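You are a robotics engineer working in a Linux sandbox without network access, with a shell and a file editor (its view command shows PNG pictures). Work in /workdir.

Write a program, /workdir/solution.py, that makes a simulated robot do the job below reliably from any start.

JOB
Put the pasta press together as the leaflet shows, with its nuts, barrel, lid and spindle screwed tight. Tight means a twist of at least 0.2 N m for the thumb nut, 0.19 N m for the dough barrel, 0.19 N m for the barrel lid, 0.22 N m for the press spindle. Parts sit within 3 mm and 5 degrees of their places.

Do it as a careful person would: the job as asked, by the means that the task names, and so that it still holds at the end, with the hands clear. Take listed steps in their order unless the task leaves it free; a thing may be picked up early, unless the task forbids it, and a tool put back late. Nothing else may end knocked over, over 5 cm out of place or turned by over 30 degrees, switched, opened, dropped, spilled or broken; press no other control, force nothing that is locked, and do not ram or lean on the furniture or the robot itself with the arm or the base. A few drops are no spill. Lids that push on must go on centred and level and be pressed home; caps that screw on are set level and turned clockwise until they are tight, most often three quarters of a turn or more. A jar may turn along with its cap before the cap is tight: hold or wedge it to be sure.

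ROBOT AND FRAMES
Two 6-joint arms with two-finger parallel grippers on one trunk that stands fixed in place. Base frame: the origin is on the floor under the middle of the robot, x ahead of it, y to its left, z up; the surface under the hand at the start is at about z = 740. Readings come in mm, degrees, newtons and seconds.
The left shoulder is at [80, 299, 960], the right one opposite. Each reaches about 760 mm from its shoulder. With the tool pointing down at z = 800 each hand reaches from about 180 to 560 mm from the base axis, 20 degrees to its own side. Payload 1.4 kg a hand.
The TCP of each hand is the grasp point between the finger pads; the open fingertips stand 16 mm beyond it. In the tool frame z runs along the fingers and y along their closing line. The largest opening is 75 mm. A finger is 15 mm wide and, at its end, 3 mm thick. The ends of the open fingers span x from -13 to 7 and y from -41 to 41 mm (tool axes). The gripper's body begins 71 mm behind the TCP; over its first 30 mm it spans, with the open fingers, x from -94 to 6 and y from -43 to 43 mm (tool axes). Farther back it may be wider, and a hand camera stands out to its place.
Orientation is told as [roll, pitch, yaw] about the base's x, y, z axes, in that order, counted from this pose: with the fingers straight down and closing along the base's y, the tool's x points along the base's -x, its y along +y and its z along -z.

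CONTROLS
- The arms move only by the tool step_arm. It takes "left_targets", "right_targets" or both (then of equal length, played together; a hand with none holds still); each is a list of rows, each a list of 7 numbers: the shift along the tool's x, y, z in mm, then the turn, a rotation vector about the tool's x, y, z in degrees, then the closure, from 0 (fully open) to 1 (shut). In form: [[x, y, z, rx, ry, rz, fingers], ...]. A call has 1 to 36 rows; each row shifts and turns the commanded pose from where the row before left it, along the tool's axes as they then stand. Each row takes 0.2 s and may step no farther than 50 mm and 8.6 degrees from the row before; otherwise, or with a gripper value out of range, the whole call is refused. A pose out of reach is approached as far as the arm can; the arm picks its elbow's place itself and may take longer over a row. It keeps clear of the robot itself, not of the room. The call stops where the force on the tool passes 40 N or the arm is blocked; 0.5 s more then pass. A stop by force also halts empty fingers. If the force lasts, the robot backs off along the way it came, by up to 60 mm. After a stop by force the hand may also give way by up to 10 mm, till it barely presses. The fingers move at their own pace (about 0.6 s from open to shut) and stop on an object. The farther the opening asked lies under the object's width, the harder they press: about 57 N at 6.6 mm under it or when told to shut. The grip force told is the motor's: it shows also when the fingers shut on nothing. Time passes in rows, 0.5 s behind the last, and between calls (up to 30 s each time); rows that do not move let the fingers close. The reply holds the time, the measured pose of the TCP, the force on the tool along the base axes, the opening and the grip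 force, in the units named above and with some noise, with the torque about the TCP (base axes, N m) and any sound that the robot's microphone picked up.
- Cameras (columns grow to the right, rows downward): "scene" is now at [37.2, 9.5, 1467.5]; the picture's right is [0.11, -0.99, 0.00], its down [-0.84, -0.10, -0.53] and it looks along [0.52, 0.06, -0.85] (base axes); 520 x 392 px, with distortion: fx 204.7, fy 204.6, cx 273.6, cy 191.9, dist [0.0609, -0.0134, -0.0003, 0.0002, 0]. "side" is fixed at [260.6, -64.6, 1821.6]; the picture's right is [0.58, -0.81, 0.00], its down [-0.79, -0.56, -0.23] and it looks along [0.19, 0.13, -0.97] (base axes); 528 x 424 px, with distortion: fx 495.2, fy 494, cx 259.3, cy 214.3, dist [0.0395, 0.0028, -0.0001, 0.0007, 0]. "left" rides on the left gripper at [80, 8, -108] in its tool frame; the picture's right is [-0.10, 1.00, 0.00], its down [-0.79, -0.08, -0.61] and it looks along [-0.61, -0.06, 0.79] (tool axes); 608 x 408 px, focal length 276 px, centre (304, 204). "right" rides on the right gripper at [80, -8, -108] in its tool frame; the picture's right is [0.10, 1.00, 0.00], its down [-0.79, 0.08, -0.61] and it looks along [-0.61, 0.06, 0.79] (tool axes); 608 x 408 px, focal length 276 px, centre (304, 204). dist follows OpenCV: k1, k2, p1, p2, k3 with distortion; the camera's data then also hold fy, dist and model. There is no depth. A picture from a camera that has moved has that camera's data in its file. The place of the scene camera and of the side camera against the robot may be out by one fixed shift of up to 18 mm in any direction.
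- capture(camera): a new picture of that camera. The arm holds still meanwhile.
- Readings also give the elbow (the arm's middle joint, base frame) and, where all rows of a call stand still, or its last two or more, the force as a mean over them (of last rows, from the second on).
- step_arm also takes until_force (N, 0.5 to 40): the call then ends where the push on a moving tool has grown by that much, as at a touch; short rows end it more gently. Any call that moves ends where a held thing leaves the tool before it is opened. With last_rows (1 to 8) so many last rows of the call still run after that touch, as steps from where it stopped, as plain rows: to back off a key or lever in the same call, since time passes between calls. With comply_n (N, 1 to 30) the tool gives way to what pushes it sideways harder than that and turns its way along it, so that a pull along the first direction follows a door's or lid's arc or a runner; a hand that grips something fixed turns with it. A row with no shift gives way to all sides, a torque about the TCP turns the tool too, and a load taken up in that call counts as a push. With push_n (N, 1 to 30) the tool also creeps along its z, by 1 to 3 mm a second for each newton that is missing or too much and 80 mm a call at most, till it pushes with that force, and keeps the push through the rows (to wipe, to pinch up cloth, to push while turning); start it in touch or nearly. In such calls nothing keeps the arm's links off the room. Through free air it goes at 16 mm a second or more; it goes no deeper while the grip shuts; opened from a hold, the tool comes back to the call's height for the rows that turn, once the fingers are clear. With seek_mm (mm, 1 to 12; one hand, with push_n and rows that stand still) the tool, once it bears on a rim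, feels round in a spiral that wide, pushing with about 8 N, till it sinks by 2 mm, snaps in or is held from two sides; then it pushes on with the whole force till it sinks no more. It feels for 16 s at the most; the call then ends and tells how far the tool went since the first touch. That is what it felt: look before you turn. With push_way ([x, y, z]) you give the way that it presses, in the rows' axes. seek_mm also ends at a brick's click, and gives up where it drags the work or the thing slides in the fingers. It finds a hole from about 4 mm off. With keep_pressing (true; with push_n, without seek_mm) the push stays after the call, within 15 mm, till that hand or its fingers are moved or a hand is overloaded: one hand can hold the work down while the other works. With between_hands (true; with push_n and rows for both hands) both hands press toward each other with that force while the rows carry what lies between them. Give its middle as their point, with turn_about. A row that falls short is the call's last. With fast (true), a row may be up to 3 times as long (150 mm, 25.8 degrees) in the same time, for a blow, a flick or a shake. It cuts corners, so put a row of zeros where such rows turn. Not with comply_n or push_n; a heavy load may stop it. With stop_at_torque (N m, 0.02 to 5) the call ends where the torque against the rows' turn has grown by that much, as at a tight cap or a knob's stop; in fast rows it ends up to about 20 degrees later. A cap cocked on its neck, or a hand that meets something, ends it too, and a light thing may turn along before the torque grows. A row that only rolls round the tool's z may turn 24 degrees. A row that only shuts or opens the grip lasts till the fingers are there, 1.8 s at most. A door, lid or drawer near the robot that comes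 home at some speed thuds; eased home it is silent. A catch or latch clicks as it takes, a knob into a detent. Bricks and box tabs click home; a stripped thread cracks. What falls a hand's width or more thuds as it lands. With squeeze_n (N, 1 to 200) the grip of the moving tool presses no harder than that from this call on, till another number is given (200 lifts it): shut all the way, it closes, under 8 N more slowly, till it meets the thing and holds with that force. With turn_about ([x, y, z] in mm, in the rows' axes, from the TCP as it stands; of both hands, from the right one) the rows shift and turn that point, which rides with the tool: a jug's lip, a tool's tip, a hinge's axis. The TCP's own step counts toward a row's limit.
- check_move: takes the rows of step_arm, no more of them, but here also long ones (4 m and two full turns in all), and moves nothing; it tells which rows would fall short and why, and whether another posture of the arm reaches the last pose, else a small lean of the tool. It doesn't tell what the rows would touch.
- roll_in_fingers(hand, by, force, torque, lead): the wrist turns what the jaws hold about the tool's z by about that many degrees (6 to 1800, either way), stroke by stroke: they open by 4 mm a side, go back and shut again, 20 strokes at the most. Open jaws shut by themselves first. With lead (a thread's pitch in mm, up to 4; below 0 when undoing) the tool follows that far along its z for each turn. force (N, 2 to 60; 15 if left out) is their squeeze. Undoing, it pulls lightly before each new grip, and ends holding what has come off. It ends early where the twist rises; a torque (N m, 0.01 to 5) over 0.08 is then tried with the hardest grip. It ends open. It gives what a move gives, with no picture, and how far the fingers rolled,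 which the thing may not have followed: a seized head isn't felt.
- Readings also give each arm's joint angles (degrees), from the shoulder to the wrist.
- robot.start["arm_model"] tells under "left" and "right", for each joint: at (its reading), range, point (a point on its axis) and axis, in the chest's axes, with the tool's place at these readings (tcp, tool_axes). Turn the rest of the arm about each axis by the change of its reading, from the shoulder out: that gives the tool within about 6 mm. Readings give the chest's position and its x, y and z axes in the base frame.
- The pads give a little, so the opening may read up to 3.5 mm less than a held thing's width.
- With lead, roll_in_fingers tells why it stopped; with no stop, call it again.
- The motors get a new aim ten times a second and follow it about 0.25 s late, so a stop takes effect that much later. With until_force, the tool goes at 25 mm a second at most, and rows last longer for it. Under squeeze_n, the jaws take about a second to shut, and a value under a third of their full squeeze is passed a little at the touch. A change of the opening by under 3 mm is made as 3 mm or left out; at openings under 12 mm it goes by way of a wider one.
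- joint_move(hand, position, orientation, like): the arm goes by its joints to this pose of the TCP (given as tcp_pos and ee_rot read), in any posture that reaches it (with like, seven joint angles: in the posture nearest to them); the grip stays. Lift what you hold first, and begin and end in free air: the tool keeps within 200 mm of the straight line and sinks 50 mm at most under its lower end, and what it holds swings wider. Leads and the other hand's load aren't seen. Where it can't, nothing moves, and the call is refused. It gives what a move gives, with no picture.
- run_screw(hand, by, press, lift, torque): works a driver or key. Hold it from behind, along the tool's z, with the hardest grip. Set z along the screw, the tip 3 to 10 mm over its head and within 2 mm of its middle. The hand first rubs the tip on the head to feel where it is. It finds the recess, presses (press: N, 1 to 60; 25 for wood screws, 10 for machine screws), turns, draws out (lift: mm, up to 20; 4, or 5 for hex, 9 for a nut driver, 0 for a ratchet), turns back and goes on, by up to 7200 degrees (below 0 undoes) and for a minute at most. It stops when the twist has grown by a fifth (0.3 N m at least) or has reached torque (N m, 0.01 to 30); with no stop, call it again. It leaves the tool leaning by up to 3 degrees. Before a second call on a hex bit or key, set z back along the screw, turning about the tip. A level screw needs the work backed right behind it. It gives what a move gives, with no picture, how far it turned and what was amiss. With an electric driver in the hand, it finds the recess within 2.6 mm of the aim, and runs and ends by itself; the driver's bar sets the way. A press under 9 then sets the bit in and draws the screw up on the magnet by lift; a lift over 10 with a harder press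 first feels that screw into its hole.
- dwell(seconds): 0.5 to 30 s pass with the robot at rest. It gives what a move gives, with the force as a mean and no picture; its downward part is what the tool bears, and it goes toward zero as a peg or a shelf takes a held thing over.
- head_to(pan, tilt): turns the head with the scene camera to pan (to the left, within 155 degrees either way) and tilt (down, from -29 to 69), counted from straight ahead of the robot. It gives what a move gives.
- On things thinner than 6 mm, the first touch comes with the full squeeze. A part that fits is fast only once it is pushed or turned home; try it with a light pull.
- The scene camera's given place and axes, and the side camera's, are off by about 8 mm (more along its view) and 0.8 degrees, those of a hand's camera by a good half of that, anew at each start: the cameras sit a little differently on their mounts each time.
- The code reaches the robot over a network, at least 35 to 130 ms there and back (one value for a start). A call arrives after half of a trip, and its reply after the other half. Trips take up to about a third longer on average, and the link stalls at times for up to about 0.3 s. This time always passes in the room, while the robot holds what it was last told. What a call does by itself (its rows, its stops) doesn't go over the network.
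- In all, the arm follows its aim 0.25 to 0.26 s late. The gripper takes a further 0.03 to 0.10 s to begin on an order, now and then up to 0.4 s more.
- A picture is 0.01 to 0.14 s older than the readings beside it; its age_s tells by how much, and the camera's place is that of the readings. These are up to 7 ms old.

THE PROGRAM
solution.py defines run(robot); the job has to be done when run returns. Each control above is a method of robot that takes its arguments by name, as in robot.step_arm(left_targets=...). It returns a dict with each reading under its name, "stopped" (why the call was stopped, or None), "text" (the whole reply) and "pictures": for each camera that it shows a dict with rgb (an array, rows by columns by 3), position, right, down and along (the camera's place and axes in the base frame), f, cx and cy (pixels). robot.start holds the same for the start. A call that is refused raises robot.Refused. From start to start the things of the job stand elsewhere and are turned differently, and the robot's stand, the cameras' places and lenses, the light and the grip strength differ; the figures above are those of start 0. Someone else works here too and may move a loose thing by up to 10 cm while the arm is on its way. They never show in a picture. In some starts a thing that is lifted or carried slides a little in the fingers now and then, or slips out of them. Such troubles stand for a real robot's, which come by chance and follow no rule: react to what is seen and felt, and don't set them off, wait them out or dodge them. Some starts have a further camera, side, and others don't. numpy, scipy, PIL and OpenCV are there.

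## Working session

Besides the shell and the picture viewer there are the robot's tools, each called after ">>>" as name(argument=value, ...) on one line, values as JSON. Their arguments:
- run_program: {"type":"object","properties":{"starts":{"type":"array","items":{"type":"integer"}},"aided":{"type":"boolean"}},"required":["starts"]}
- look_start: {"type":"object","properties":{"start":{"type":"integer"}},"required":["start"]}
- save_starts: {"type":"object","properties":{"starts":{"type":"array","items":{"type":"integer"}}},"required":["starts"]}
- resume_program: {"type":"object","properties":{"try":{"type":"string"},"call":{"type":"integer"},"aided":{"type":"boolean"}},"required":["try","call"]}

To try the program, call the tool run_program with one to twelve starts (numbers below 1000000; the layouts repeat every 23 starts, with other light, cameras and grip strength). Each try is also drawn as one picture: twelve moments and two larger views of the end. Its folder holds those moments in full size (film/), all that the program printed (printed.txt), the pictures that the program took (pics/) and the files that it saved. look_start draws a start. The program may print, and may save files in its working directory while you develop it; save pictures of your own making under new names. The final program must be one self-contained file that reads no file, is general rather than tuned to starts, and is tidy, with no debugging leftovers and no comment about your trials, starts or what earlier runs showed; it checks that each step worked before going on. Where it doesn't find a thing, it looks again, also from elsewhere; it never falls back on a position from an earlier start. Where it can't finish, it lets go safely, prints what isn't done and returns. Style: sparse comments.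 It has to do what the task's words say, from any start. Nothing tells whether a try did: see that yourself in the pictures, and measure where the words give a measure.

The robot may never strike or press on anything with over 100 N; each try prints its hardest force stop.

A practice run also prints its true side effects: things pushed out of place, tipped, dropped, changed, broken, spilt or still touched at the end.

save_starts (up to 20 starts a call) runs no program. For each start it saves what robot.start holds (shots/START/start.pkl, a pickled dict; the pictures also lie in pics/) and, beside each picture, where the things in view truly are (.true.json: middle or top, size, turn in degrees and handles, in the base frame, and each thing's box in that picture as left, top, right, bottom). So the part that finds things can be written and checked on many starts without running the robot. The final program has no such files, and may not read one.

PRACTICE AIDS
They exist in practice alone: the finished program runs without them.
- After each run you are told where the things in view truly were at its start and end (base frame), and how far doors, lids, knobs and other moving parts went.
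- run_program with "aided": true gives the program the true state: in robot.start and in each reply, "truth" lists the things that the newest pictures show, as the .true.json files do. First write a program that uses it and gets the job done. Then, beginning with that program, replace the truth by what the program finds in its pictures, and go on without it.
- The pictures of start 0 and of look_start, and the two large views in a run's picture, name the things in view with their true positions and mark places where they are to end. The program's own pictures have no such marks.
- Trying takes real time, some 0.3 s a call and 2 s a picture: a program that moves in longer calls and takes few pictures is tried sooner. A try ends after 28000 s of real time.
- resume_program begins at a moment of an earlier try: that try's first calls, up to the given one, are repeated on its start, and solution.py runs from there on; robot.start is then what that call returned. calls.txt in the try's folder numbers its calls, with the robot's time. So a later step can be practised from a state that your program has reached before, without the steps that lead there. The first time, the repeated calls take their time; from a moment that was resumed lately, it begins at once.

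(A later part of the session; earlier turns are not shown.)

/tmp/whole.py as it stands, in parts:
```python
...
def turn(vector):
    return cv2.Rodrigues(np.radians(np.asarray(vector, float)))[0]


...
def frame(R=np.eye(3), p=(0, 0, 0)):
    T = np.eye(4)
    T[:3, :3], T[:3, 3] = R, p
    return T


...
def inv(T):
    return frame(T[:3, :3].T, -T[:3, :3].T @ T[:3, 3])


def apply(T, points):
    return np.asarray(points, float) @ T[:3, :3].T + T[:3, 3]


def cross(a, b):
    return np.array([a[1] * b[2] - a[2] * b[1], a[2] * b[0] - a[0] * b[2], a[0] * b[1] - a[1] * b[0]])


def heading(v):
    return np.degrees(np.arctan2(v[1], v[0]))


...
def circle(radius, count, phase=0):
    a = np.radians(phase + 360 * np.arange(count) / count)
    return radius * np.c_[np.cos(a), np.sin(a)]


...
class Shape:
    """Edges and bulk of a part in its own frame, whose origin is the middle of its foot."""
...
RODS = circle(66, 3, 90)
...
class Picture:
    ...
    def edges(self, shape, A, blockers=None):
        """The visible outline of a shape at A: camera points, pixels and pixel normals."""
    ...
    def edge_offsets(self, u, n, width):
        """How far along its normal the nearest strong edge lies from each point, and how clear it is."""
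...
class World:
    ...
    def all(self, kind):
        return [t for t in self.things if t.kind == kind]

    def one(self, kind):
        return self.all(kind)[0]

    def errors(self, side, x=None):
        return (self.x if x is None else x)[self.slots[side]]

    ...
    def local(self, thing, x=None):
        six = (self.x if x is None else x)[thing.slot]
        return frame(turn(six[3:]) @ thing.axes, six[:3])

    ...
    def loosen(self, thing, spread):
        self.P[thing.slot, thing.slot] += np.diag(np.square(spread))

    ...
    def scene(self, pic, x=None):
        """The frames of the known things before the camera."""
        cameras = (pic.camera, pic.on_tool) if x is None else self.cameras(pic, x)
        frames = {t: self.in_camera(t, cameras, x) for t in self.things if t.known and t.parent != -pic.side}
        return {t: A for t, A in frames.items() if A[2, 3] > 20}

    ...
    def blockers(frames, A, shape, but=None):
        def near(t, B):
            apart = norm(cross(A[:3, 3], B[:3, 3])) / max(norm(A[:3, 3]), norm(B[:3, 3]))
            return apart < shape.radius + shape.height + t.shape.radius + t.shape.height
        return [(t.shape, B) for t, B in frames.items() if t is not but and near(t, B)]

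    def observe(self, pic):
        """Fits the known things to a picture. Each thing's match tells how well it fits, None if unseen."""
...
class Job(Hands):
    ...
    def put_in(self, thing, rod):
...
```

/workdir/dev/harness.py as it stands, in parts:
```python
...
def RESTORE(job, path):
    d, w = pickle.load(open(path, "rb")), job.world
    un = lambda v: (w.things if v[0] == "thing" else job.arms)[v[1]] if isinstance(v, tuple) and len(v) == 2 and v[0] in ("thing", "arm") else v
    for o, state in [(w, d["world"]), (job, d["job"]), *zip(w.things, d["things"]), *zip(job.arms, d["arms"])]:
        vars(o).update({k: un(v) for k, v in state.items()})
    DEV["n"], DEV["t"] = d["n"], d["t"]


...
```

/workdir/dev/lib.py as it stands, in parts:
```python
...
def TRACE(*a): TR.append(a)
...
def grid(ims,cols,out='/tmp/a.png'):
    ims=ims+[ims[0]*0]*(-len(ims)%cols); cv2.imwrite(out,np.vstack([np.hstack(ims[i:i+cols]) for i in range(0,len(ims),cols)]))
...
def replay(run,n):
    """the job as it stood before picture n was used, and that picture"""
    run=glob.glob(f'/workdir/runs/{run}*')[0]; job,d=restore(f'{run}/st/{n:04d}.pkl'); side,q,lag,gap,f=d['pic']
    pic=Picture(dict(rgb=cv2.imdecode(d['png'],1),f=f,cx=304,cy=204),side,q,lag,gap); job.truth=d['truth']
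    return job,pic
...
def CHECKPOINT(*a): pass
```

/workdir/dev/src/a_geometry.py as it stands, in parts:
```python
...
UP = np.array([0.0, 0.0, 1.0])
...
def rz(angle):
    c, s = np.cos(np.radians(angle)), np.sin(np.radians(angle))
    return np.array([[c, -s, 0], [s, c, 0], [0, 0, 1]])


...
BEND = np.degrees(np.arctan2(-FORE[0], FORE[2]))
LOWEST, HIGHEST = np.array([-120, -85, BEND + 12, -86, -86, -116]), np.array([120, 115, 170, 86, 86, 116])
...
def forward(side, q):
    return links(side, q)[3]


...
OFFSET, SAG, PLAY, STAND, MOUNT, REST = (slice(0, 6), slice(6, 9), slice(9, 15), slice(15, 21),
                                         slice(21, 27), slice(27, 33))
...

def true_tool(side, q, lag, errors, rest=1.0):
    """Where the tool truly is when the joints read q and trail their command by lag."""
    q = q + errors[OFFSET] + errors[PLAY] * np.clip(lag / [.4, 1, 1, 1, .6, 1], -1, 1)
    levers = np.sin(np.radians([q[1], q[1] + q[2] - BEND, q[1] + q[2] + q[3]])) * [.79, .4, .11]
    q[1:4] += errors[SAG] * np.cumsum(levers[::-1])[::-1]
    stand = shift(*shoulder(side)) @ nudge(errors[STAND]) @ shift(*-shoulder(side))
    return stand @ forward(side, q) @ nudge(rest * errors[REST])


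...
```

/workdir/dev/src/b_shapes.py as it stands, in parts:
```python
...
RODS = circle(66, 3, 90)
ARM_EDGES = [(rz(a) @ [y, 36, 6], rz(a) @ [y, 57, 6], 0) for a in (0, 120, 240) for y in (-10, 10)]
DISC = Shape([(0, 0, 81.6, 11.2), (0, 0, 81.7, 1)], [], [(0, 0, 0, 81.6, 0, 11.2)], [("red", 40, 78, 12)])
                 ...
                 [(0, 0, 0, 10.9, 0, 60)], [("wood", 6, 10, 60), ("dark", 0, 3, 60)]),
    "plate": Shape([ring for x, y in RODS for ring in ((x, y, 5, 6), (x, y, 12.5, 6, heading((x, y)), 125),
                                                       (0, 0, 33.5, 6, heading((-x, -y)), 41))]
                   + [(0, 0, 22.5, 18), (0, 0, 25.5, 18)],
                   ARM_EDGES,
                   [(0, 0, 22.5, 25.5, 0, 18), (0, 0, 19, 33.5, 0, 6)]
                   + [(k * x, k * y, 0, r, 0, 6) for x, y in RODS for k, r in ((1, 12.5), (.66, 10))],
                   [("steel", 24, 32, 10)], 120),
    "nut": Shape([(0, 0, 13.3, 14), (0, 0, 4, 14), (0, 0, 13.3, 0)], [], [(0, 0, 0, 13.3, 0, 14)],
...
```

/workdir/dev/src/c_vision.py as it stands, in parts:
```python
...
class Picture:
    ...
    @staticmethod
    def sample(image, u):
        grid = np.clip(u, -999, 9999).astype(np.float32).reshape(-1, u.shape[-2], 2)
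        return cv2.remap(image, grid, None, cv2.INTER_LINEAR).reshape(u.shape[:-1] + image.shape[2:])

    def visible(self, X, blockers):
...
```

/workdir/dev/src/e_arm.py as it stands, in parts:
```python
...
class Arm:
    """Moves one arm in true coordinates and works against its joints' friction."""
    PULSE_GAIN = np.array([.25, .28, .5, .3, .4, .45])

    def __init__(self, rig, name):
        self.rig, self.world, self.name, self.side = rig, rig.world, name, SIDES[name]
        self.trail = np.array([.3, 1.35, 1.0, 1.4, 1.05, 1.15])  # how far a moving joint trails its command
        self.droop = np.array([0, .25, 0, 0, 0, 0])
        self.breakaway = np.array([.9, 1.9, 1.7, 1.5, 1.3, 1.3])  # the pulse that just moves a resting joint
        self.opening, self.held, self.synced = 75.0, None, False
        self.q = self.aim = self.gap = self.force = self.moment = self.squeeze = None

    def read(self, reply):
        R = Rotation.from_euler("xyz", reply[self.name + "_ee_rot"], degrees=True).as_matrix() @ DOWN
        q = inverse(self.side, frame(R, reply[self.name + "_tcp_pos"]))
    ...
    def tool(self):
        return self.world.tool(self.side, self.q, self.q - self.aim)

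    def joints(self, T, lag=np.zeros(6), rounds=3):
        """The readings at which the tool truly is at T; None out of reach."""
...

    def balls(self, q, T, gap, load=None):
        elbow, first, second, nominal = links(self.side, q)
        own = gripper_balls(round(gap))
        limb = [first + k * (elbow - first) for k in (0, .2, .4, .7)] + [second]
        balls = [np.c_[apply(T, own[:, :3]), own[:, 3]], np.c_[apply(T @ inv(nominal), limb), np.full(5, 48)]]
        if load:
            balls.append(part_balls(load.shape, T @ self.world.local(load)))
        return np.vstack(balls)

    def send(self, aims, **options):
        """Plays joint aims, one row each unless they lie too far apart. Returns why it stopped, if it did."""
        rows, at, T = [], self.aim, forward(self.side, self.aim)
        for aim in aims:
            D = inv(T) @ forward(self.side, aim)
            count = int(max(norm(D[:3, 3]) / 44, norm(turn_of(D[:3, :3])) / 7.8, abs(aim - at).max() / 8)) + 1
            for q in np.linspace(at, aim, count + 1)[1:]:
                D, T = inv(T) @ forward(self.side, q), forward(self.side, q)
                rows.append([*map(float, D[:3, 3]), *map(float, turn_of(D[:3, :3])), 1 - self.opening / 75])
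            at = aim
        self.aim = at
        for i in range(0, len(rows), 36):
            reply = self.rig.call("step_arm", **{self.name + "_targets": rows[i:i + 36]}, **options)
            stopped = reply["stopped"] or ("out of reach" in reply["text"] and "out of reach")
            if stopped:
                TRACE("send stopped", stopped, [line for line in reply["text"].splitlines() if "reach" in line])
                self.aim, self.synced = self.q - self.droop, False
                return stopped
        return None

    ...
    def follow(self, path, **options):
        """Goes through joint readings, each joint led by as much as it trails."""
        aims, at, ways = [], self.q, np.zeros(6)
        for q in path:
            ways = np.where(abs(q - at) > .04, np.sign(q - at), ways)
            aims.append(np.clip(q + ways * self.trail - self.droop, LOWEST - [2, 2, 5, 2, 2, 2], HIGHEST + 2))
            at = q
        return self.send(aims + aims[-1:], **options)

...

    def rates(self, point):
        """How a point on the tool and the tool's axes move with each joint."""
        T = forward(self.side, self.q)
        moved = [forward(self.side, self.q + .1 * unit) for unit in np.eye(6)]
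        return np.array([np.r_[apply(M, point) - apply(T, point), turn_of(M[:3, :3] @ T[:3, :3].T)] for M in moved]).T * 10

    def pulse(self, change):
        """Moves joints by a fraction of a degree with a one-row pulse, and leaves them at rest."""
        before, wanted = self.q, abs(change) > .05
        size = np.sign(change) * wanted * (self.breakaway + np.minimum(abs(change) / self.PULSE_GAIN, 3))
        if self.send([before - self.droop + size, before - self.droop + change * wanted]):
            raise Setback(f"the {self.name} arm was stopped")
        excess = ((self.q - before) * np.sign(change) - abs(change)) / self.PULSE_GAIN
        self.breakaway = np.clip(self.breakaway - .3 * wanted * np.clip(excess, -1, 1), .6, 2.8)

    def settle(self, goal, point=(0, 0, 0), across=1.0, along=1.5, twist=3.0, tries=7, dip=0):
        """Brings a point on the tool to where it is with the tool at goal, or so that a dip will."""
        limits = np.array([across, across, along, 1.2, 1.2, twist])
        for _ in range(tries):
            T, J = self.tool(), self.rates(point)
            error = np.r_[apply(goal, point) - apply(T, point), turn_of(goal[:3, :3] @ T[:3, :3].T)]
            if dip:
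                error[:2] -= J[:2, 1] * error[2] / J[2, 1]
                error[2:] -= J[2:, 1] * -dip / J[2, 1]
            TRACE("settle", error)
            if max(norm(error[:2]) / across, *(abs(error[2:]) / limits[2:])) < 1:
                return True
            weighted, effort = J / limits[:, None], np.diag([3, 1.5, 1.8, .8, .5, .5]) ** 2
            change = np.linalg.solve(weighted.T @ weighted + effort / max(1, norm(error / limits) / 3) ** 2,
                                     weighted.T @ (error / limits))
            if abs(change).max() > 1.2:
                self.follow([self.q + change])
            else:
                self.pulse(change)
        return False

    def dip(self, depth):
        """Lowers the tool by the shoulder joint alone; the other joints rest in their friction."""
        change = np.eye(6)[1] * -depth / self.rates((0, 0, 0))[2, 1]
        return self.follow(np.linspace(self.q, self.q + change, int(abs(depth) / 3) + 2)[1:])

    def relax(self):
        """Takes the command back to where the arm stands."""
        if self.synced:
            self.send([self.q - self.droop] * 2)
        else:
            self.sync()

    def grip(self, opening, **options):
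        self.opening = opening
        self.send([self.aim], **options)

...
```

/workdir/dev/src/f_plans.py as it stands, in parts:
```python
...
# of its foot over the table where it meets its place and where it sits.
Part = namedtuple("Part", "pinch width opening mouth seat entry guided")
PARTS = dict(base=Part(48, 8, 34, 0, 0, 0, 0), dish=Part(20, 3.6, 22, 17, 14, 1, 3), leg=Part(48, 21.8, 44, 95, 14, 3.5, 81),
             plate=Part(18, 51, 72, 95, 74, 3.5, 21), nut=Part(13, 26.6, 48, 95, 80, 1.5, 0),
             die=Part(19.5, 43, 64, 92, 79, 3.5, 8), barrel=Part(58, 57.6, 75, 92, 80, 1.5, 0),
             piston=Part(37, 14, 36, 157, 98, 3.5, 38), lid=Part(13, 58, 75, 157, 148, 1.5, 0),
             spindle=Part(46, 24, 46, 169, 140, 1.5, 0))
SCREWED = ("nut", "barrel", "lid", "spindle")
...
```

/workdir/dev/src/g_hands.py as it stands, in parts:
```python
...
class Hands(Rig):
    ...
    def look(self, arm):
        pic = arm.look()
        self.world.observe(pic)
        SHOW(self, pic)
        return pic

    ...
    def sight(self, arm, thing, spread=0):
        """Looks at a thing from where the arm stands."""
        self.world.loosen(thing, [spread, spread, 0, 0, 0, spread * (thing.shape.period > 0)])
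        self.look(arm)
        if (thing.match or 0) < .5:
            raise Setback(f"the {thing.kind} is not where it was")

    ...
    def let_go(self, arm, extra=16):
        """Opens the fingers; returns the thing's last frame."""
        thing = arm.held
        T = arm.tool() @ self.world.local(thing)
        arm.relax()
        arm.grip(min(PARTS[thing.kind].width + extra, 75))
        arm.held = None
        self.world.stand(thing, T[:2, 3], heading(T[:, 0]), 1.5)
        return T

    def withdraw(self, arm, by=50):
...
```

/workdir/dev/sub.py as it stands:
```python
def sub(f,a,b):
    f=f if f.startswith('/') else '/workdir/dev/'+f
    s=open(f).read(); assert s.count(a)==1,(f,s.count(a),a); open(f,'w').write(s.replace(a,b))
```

View /tmp/a.png

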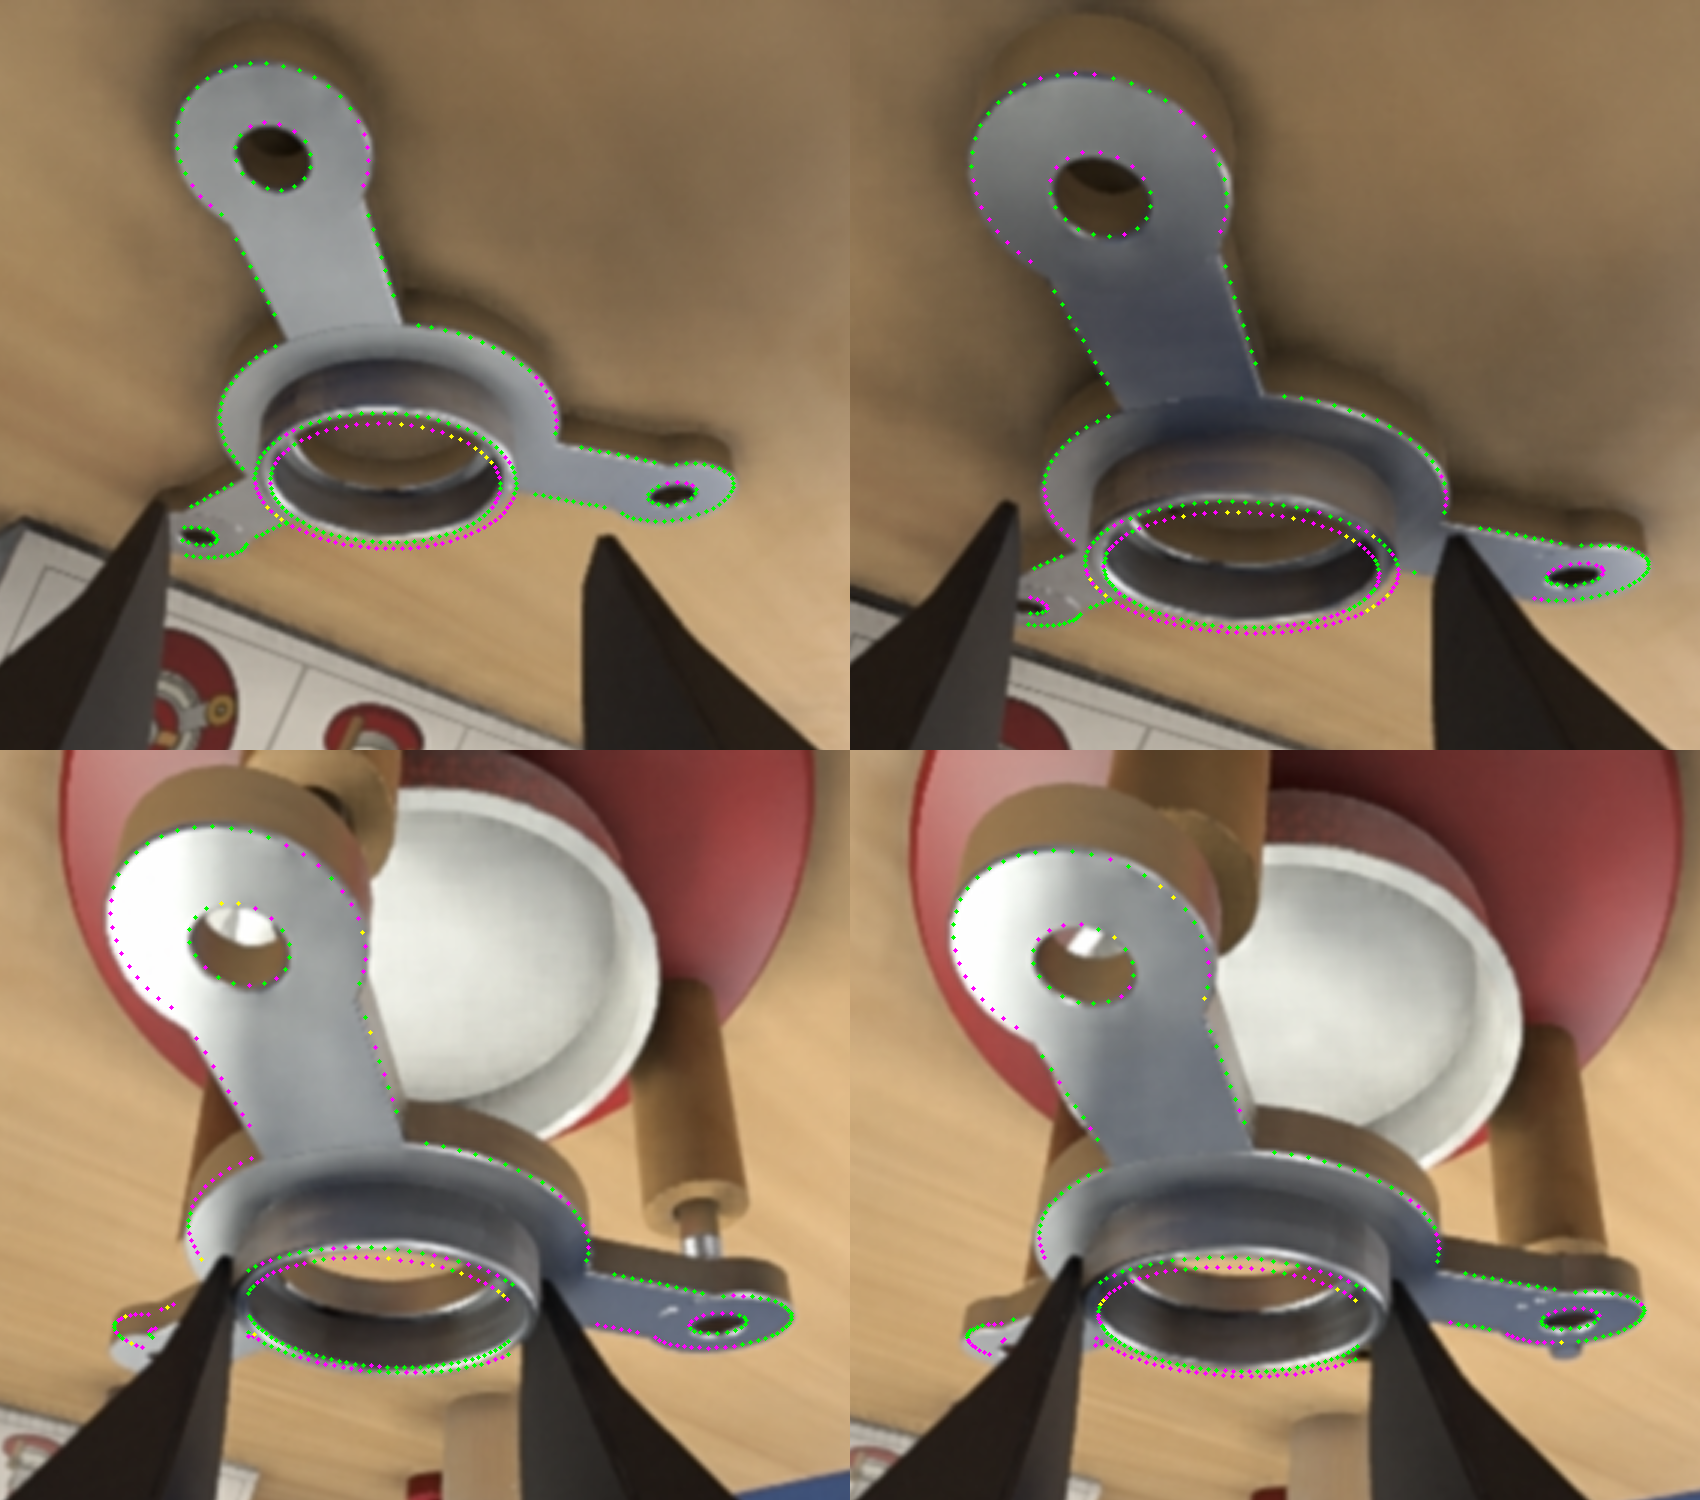

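```bash
cd /workdir/dev; cat > refine.py <<'EOF'
from lib import *
def refine(views, groups, tubes, fixed=(), rounds=(2.5,2,1.5,1.2,1,1), show=None, bars=()):
    """views: [(pic, A, blockers)], groups: {name:[rings]} ; fits dr,dz per group and a pose per view"""
    names=list(groups); d={k:np.zeros(2) for k in names}; As=[v[1].copy() for v in views]
    for width in rounds:
        rows=[];es=[];ws=[];stat={k:[] for k in names}; pts=[[] for _ in views]
        for i,(pic,_,bl) in enumerate(views):
            A=As[i]
            for gi,k in enumerate(names):
                for ring in groups[k]:
                    r=list(ring); r[2]+=d[k][0]; r[3]+=d[k][1]
                    tb=tubes(d) if callable(tubes) else tubes
                    X,u,n=pic.edges(Shape([r],[],tb),A,bl)
                    if len(X)<3: continue
                    e,c=pic.edge_offsets(u,n,width)
                    G=np.c_[n*pic.f/X[:,2:],-(n*X[:,:2]).sum(1)*pic.f/X[:,2]**2]
                    L=apply(inv(A),X); sp=np.c_[(L[:,:2]-r[:2])/r[2],np.zeros(len(L))]@A[:3,:3].T
                    J=np.zeros((len(X),6*len(views)+2*len(names)))
                    J[:,6*i:6*i+6]=np.c_[G,np.cross(X-A[:3,3],G)/57.3]
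                    J[:,6*len(views)+2*gi]=(G*sp).sum(1); J[:,6*len(views)+2*gi+1]=G@A[:3,2]
                    rows.append(J);es.append(e);ws.append(c); stat[k]+=list(c*(abs(e)<1)); pts[i]+=list(zip(u,e,c))
        J=np.vstack(rows);e=np.concatenate(es);w=np.concatenate(ws); x=np.zeros(J.shape[1])
        prior=np.r_[np.tile([.3]*6,len(views)),[1e4 if (k,j) in fixed else .3 for k in names for j in 'rz']]
        for _ in range(4):
            W=w/(1+((e-J@x)/(.6*width))**2); x=np.linalg.solve(J.T@(J*W[:,None])+np.diag(prior),J.T@(W*e))
        for i in range(len(views)):
            As[i]=frame(turn(x[6*i+3:6*i+6])@As[i][:3,:3],As[i][:3,3]+x[6*i:6*i+3])
        for gi,k in enumerate(names): d[k]+=x[6*len(views)+2*gi:][:2]
    for k in names: print(k,'r,z',np.array(groups[k][0][2:4])+d[k],'match',round(float(np.mean(stat[k] or [0])),2),len(stat[k]))
    if show:
        ims=[]
        for i in show:
            pic=views[i][0]; im=cv2.resize(np.uint8(pic.image[:,:,::-1]),None,fx=3,fy=3,interpolation=cv2.INTER_CUBIC)
            for a,b,cc in pts[i]: cv2.circle(im,tuple(int(v) for v in (a+.5)*3),1,(0,255,0) if abs(b)<1 and cc>.6 else (0,255,255) if abs(b)<1 else (255,0,255),-1)
            m=np.mean([p[0] for p in pts[i]],0)*3; x0=int(np.clip(m[0]-400,0,1824-800)); y0=int(np.clip(m[1]-350,0,200))
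            ims.append(im[y0:y0+700,x0:x0+800])
        grid(ims,2)
    return As
def view(run,n,kind,i=0,loose=None):
    job,pic=replay(run,n); w=job.world; p=w.all(kind)[i]
    if loose: w.loosen(p,loose)
    w.observe(pic); fr=w.scene(pic)
    return pic,fr[p],w.blockers(fr,fr[p],p.shape,p)
EOF
cat > t19.py <<'EOF'
from refine import *
V=[view('019',n,'plate',loose=[1,.3,1,1,3,1] if n>264 else None) for n in (253,255,261,265,267,269,277)]
G=dict(hole=[(x,y,5,6) for x,y in RODS],end=[(x,y,12.5,6,heading((x,y)),125) for x,y in RODS],hub=[(0,0,33.5,6,heading((-x,-y)),41) for x,y in RODS],
 cin=[(0,0,22.5,17)],cout=[(0,0,25.5,17)],cfoot=[(0,0,25.5,6)],endlow=[(x,y,12.5,-1.5,heading((x,y)),125) for x,y in RODS],hublow=[(0,0,33.5,-1.5,heading((-x,-y)),41) for x,y in RODS])
tubes=[(0,0,23.5,24.5,0,16),(0,0,19,33,-1,5.8)]+[(k*x,k*y,0,r,-1,5.6) for x,y in RODS for k,r in ((1,12),(.66,9.5))]
As=refine(V,G,tubes,fixed=[('hole','z')],show=[1,2,4,5])
for (pic,_,_),A in zip(V[:3],As): print((pic.camera@A)[:3,3])
EOF
python t19.py
```

```text
Traceback (most recent call last):
  File "/workdir/dev/t19.py", line 6, in <module>
    As=refine(V,G,tubes,fixed=[('hole','z')],show=[1,2,4,5])
  File "/workdir/dev/refine.py", line 13, in refine
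    X,u,n=pic.edges(Shape([r],[],tb),A,bl)
          ~~~~~~~~~^^^^^^^^^^^^^^^^^^^^^^^
  File "/tmp/whole.py", line 364, in edges
    shown = self.visible(X, blockers)
  File "/tmp/whole.py", line 353, in visible
    shown = (X[:, 2] > 30) & (self.sample(self.clear, self.pixels(X)) > 0)
                              ~~~~~~~~~~~^^^^^^^^^^^^^^^^^^^^^^^^^^^^
  File "/tmp/whole.py", line 349, in sample
    grid = np.clip(u, -999, 9999).astype(np.float32).reshape(-1, u.shape[-2], 2)
ValueError: cannot reshape array of size 0 into shape (0,2)
```

View /tmp/a.png

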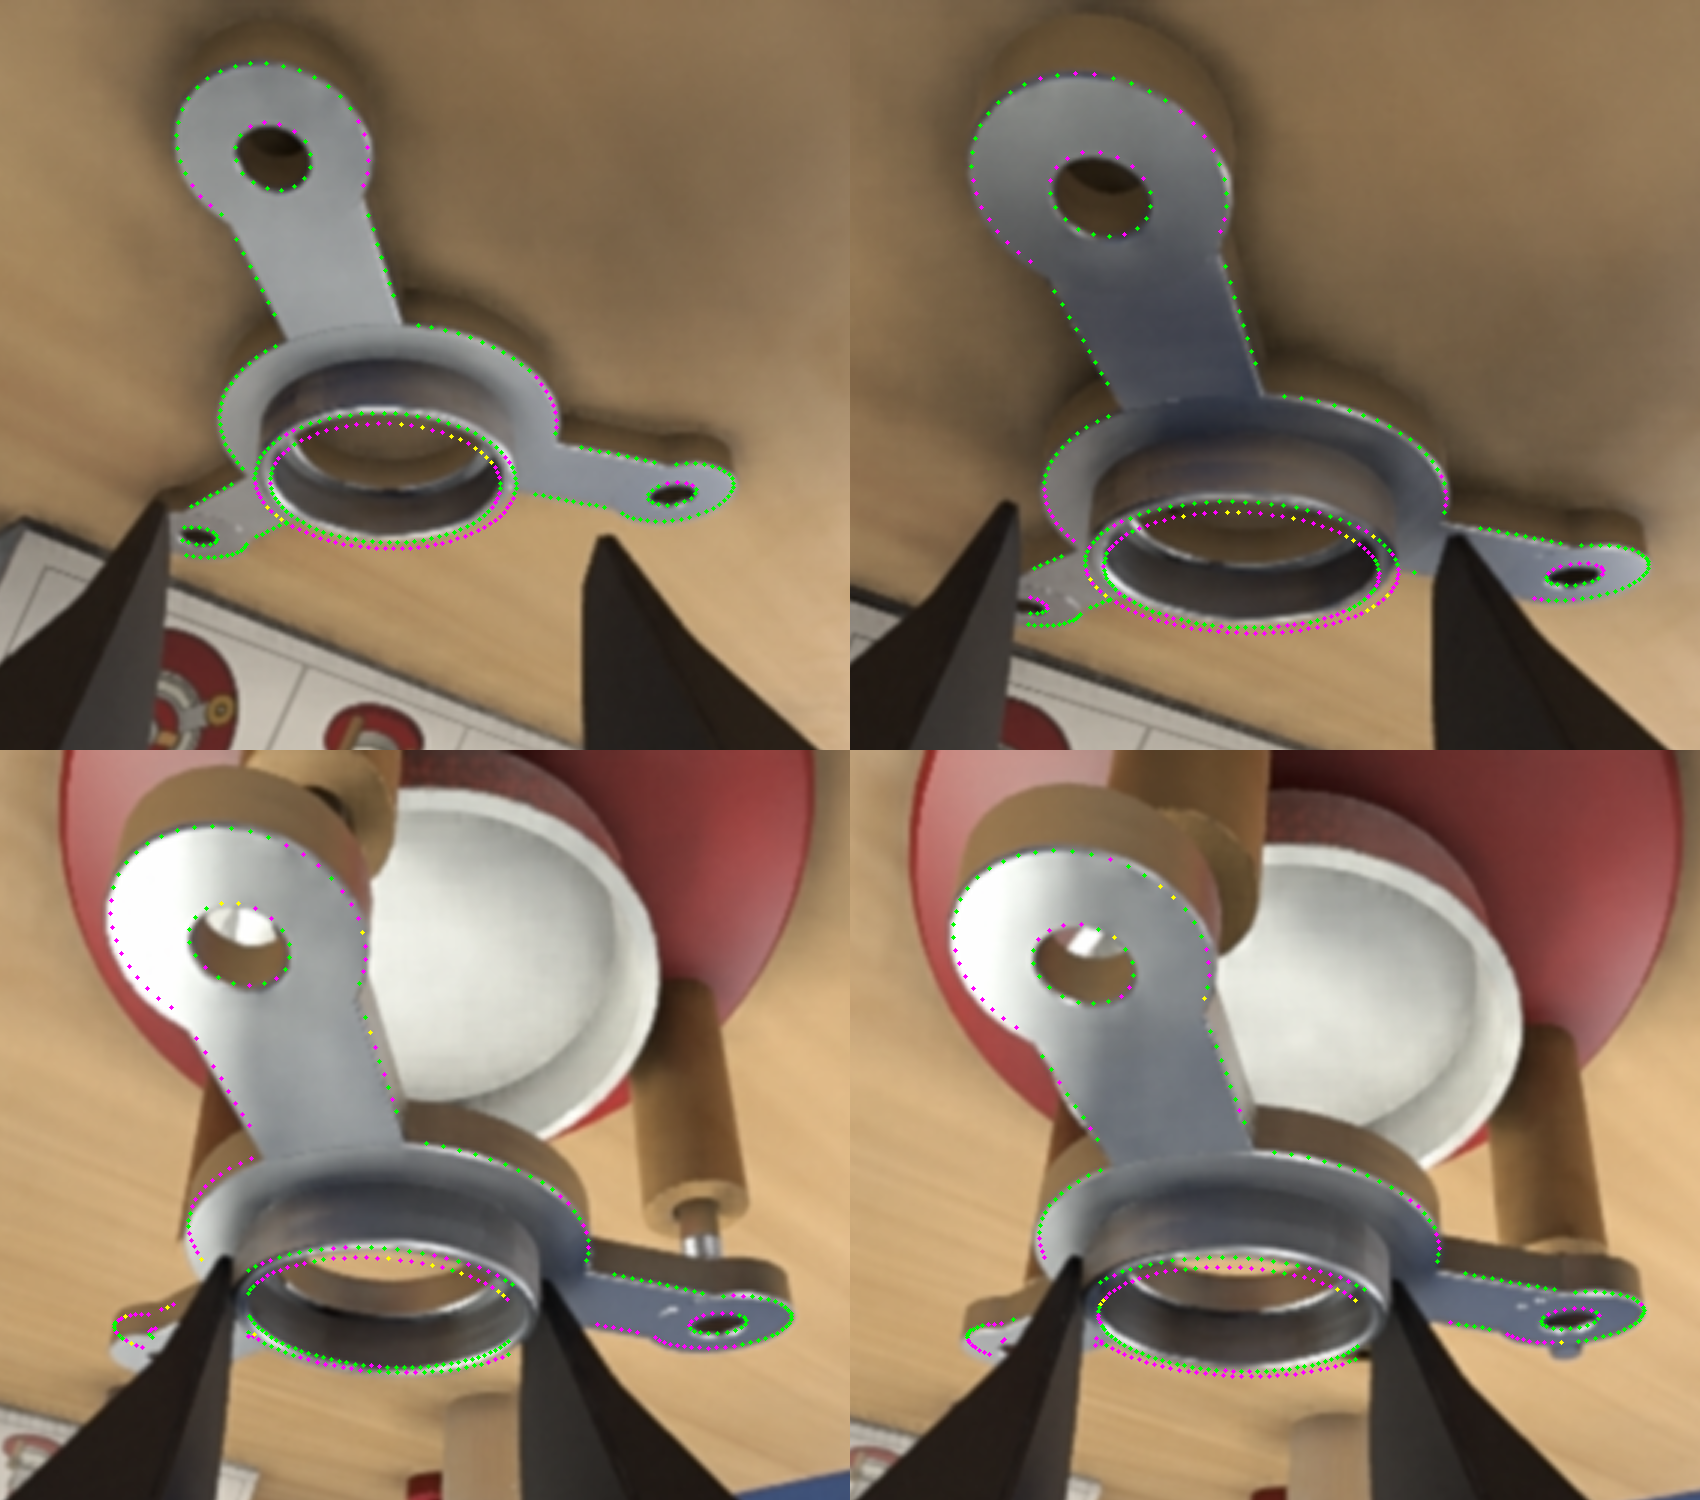

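```bash
cd /workdir/dev; cat > e.py <<'EOF'
from sub import sub
sub('src/c_vision.py','''    def sample(image, u):
''','''    def sample(image, u):
        if not u.size:
            return np.zeros(u.shape[:-1] + image.shape[2:], image.dtype)
''')
EOF
python e.py; python t19.py
```

```text
hole r,z [4.75 6.  ] match 0.93 270
end r,z [12.88  6.13] match 0.96 567
hub r,z [33.96  5.86] match 0.98 263
cin r,z [22.67 15.45] match 0.91 547
cout r,z [24.75 15.47] match 0.84 500
cfoot r,z [25.55  6.21] match 0.64 297
endlow r,z [13.04 -1.38] match 0.73 348
hublow r,z [34.08 -1.34] match 0.69 242
[ 626.65 -219.98  741.13]
[ 626.82 -219.25  740.73]
[ 627.24 -218.97  740.71]
```

```bash
cd /workdir/dev; cat > e.py <<'EOF'
from sub import sub
sub('src/b_shapes.py','''    "plate": Shape([ring for x, y in RODS for ring in ((x, y, 5, 6), (x, y, 12.5, 6, heading((x, y)), 125),
                                                       (0, 0, 33.5, 6, heading((-x, -y)), 41))]
                   + [(0, 0, 22.5, 18), (0, 0, 25.5, 18)],
                   ARM_EDGES,
                   [(0, 0, 22.5, 25.5, 0, 18), (0, 0, 19, 33.5, 0, 6)]
                   + [(k * x, k * y, 0, r, 0, 6) for x, y in RODS for k, r in ((1, 12.5), (.66, 10))],
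''','''    "plate": Shape([ring for x, y in RODS for ring in ((x, y, 4.75, 7.8), (x, y, 12.9, 7.8, heading((x, y)), 125),
                                                       (0, 0, 34, 7.7, heading((-x, -y)), 41))]
                   + [(0, 0, 22.7, 17.3), (0, 0, 24.8, 17.3)],
                   ARM_EDGES,
                   [(0, 0, 22.7, 24.8, 0, 17.3), (0, 0, 19, 34, 0, 7.7)]
                   + [(k * x, k * y, 0, r, 0, 7.8) for x, y in RODS for k, r in ((1, 12.9), (.66, 10))],
''')
sub('src/b_shapes.py','''(rz(a) @ [y, 36, 6], rz(a) @ [y, 57, 6], 0)''','''(rz(a) @ [y, 36, 7.8], rz(a) @ [y, 57, 7.8], 0)''')
sub('src/f_plans.py','''Part = namedtuple("Part", "pinch width opening mouth seat entry guided")
PARTS = dict(base=Part(48, 8, 34, 0, 0, 0, 0), dish=Part(20, 3.6, 22, 17, 14, 1, 3), leg=Part(48, 21.8, 44, 95, 14, 3.5, 81),
             plate=Part(18, 51, 72, 95, 74, 3.5, 21), nut=Part(13, 26.6, 48, 95, 80, 1.5, 0),
             die=Part(19.5, 43, 64, 92, 79, 3.5, 8), barrel=Part(58, 57.6, 75, 92, 80, 1.5, 0),
             piston=Part(37, 14, 36, 157, 98, 3.5, 38), lid=Part(13, 58, 75, 157, 148, 1.5, 0),
             spindle=Part(46, 24, 46, 169, 140, 1.5, 0))''','''Part = namedtuple("Part", "pinch width opening mouth seat entry guided")
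PARTS = dict(base=Part(48, 8, 34, 0, 0, 0, 0), dish=Part(20, 3.6, 22, 17, 14, 1, 3), leg=Part(48, 21.8, 44, 95, 14, 3.5, 81),
             plate=Part(19, 51, 72, 95, 74, 3.5, 21), nut=Part(13, 26.6, 48, 95, 82, 1.5, 0),
             die=Part(19.5, 43, 64, 92, 82, 3.5, 8), barrel=Part(58, 57.6, 75, 92, 82, 1.5, 0),
             piston=Part(37, 14, 36, 159, 100, 3.5, 38), lid=Part(13, 58, 75, 159, 150, 1.5, 0),
             spindle=Part(46, 24, 46, 171, 142, 1.5, 0))''')
sub('src/e_arm.py','''    PULSE_GAIN = np.array([.25, .28, .5, .3, .4, .45])
''','''    PULSE_GAIN = np.array([.25, .28, .5, .3, .4, .45])
    TRAIL = np.array([.3, 1.3, 1.05, 1.4, 1.05, .95])  # how far a moving joint trails its command
    GIVE = np.array([0, .025, .07, .31, .31, .31])  # degrees for each N mm of load per degree
    WEIGHTS = dict(plate=3.5, nut=.5, die=1.5, barrel=2.5, lid=.8, spindle=1.5, dish=.5, piston=.4, leg=.1)
''')
sub('src/e_arm.py','''        self.trail = np.array([.3, 1.35, 1.0, 1.4, 1.05, 1.15])  # how far a moving joint trails its command
        self.droop = np.array([0, .25, 0, 0, 0, 0])
''','')
sub('src/e_arm.py','''    def balls(self, q, T, gap, load=None):''','''    def holding(self, q):
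        """The command at which the joints rest at q."""
        if self.held:
            middle = apply(self.world.local(self.held), UP * self.held.shape.height / 2)
            q = q + self.GIVE * self.WEIGHTS[self.held.kind] * self.rates(middle, q)[2]
        return q - [0, .2, .15, 0, 0, 0]

    @staticmethod
    def drag(q):
        """The shoulder's friction grows as the arm stretches out."""
        return np.eye(6)[1] * 1.1 * (levers(q)[0] - .7)

    def balls(self, q, T, gap, load=None):''')
sub('src/e_arm.py','''self.aim, self.synced = self.q - self.droop, False''','''self.aim, self.synced = self.holding(self.q), False''')
sub('src/e_arm.py','''            aims.append(np.clip(q + ways * self.trail - self.droop, LOWEST - [2, 2, 5, 2, 2, 2], HIGHEST + 2))
''','''            aim = self.holding(q) + ways * (self.TRAIL + self.drag(q))
            aims.append(np.clip(aim, LOWEST - [2, 2, 5, 2, 2, 2], HIGHEST + 2))
''')
sub('src/e_arm.py','''    def rates(self, point):
        """How a point on the tool and the tool's axes move with each joint."""
        T = forward(self.side, self.q)
        moved = [forward(self.side, self.q + .1 * unit) for unit in np.eye(6)]
''','''    def rates(self, point, q):
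        """How a point on the tool and the tool's axes move with each joint."""
        T = forward(self.side, q)
        moved = [forward(self.side, q + .1 * unit) for unit in np.eye(6)]
''')
sub('src/e_arm.py','''(self.breakaway + np.minimum(abs(change) / self.PULSE_GAIN, 3))
        if self.send([before - self.droop + size, before - self.droop + change * wanted]):''','''(self.breakaway + self.drag(before) + np.minimum(abs(change) / self.PULSE_GAIN, 3))
        if self.send([self.holding(before) + size, self.holding(before) + change * wanted]):''')
sub('src/e_arm.py','self.tool(), self.rates(point)','self.tool(), self.rates(point, self.q)')
sub('src/e_arm.py','self.rates((0, 0, 0))[2, 1]','self.rates((0, 0, 0), self.q)[2, 1]')
sub('src/e_arm.py','self.send([self.q - self.droop] * 2)','self.send([self.holding(self.q)] * 2)')
sub('src/a_geometry.py','''def true_tool(side''','''def levers(q):
    """The arm's weight about its three level joints."""
    own = np.sin(np.radians([q[1], q[1] + q[2] - BEND, q[1] + q[2] + q[3]])) * [.79, .4, .11]
    return np.cumsum(own[::-1])[::-1]


def true_tool(side''')
sub('src/a_geometry.py','''    levers = np.sin(np.radians([q[1], q[1] + q[2] - BEND, q[1] + q[2] + q[3]])) * [.79, .4, .11]
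    q[1:4] += errors[SAG] * np.cumsum(levers[::-1])[::-1]
''','''    q[1:4] += errors[SAG] * levers(q)
''')
sub('src/g_hands.py','''        arm.relax()
        arm.grip(min(PARTS[thing.kind].width + extra, 75))
        arm.held = None
''','''        arm.held = None
        arm.relax()
        arm.grip(min(PARTS[thing.kind].width + extra, 75))
''')
sub('src/g_hands.py','''        self.look(arm)
        TRACE("held",''','''        self.world.loosen(thing, [.3, .1, .3, .3, .8, .3])
        self.look(arm)
        TRACE("held",''')
EOF
python e.py; cat > exp/x4.py <<'EOF'
def run(robot):
    job = Job(robot)
    RESTORE(job, "/workdir/runs/019_start5/ck_0251.pkl")
    w = job.world
    job.put_in(w.one("plate"), 0)
    CHECKPOINT(job, "plate")
EOF
python build.py dev exp/x4.py; python -c "
from lib import *
print(levers([0,12,122,21,0,0]),levers([0,30,76,70,0,0]),levers([0,66,40,58,0,0]))"
```

```text
[0.56 0.39 0.05] [0.8  0.41 0.01] [1.15 0.43 0.03]
```

>>> resume_program(try="019_start5", call=251, aided=true)

```text
start 5: the program ran to its end; ended at 375 s after 36 calls; force stops 0; side effects: none; picture: runs/021_start5/film.png
truly, at the start (base frame, mm): pasta press base middle [520.0, -18.0, 787.0], turned -89.0 degrees; pasta dish middle [522.0, 347.0, 753.0], turned 10.0 degrees; three-armed plate middle [646.0, -216.0, 749.0], turned -86.0 degrees; wooden leg middle [345.0, -135.0, 770.0], turned -58.0 degrees; wooden leg middle [495.0, -211.0, 770.0], turned -118.0 degrees; wooden leg middle [537.0, -143.0, 770.0], turned -24.0 degrees; pasta die middle [408.0, 126.0, 749.0], turned 35.0 degrees; dough piston middle [658.0, 56.0, 761.0], turned 170.0 degrees; dough barrel middle [528.0, 226.0, 778.0], turned -5.0 degrees; barrel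 lid middle [661.0, 302.0, 751.0], turned 166.0 degrees; press spindle middle [388.0, -368.0, 767.0], turned 114.0 degrees; thumb nut middle [421.0, -464.0, 747.0], turned -34.0 degrees; thumb nut middle [380.0, -206.0, 747.0], turned -32.0 degrees; thumb nut middle [439.0, -169.0, 747.0], turned 22.0 degrees; spindle holder middle [525.0, -365.0, 755.0], turned -90.0 degrees; small reamer cone middle [565.0, -545.0, 760.0], turned -90.0 degrees
truly, at the end (base frame, mm): pasta press base middle [300.0, -16.0, 787.0], turned 20.0 degrees; pasta dish middle [300.0, -16.0, 767.0], turned -33.0 degrees; three-armed plate middle [316.0, -20.0, 823.0], turned -100.0 degrees; wooden leg middle [365.0, -28.0, 784.0], turned -44.0 degrees; wooden leg middle [257.0, -68.0, 784.0], turned -92.0 degrees; wooden leg middle [277.0, 45.0, 784.0], turned 4.0 degrees; pasta die middle [408.0, 126.0, 749.0], turned 35.0 degrees; dough piston middle [658.0, 56.0, 761.0], turned 170.0 degrees; dough barrel middle [528.0, 226.0, 778.0], turned -5.0 degrees; barrel lid middle [661.0, 302.0, 751.0], turned 166.0 degrees; press spindle middle [388.0, -368.0, 767.0], turned 114.0 degrees; thumb nut middle [421.0, -464.0, 747.0], turned -34.0 degrees; thumb nut middle [380.0, -206.0, 747.0], turned -32.0 degrees; thumb nut middle [439.0, -169.0, 747.0], turned 22.0 degrees; spindle holder middle [525.0, -365.0, 755.0], turned -90.0 degrees
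```

```bash
cd /workdir/runs/021_start5; cut -c1-200 out.txt
```

```text
332s #251 PUT IN plate 0 0.8 right Grip(yaw=44.238040101537834, tilt=30, wall=0) Grip(yaw=390.7042666438686, tilt=30, wall=0)
336s #253 look plate:0.98 barrel:0.76
338s #255 look plate:0.96
338s #255 settle [ 1.67  3.58  0.55  0.11 -0.36  0.06]
339s #256 settle [-3.24 -0.27 -3.74 -0.31  0.84 -0.17]
341s #257 settle [ 8.21  0.72 10.08  0.12 -1.92 -0.14]
342s #258 settle [ -8.35  -0.34 -15.88  -0.22   2.67  -0.49]
344s #259 settle [13.25  0.25 19.08  0.24 -2.79  0.08]
345s #260 settle [ 0.37  0.41  2.04 -0.13  0.3   0.36]
347s #261 settle [ 3.36  2.87 -1.06 -0.34 -0.39  0.51]
348s #262 settle [ 0.97 -2.17 -2.54 -0.44  0.44 -0.02]
349s #263 settle [ 0.56 -0.15 -2.38 -0.16  0.48  0.25]
350s #264 settle [-0.27 -0.01 -2.55 -0.17  0.61  0.2 ]
351s #265 settle [-0.19  0.23 -2.07 -0.15  0.62  0.31]
352s #266 settle [ 0.39  0.15 -0.2  -0.13  0.47  0.24]
352s #267 look plate:0.89
352s #267 settle [ 0.72 -0.52 -0.54 -0.17  0.44  0.21]
352s #267 take plate pinch at [-0.86 -0.87  7.55] lean [-0.27  0.44 -0.09]
354s #268 gap 50.3 59.1
355s #270 look plate*:0.89 piston:0.84 lid:0.86
355s #270 held 0.89 [ 8.78  0.39 24.1 ] [0.18 0.11 0.27 0.16 0.21 0.12]
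359s #272 look base:0.80 dish:0.87 leg:0.87 leg:0.93 plate*:0.89 nut:0.81 barrel:0.70 piston:0.97 lid:0.86
359s #272 held 0.89 [ 8.84  0.39 24.21] [0.17 0.09 0.25 0.15 0.19 0.11]
361s #274 look base:0.71 dish:0.83 leg:0.83 leg:0.90 plate*:0.90 nut:0.81 barrel:0.81 piston:1.00 lid:0.86
361s #274 held 0.9 [ 8.81  0.39 24.26] [0.16 0.09 0.24 0.15 0.19 0.11]
361s #274 settle [ 1.69  2.08 -4.73  0.49 -0.31  0.01]
362s #275 settle [-0.08 -0.72  5.47  0.85 -0.73  0.19]
363s #276 settle [ 0.11  1.05 -4.71 -0.01  0.23 -0.18]
364s #277 settle [ 0.2  -0.59  1.44  0.31 -0.37 -0.03]
364s #278 look base:0.93 dish:0.77 leg:0.89 leg:0.90 plate*:0.89 nut:0.85 barrel:0.88 piston:1.00 lid:0.81
364s #278 held 0.89 [ 8.8   0.39 24.27] [0.16 0.09 0.24 0.15 0.19 0.11]
364s #278 settle [ 0.08 -0.84  0.95  0.27 -0.27 -0.05]
366s #279 peck plate [0.8  1.95 4.05] [-0.72  0.17 -3.31] lean 0.81 [-0.02  1.03 -1.25 -1.37  0.3   0.13]
368s #280 peck plate [0.8  1.95 4.05] [ -0.19  -0.4  -10.5 ] lean 1.45 [ 0.03  1.16 -1.36 -0.51  0.19  0.01]
369s #281 slide [ -0.27   1.07 -17.93] [-0.11  0.77 -0.04 -3.28 -0.77  0.75]
370s #282 slide [  0.71   0.91 -18.38] [-0.22  0.72 -0.15 -2.92  0.21 -0.6 ]
371s #283 home [  0.11  -0.24 -20.71] [-0.07  0.99 -1.3  -1.45  0.23  0.05]
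375s #287 look base:0.74 dish:0.96 leg:0.95 leg:0.86 plate:0.95 nut:0.77 die:0.89 barrel:0.78
375s #287 FITTED plate 0.95 [-0.15  0.38 73.45] 0.04
375s #287    truth (316,-20 z74-92 yaw-100 tilt0) (300,-16 z0-95 yaw20 tilt0)
375s #287 CHECKPOINT plate
375s #287 END cpu 1
```

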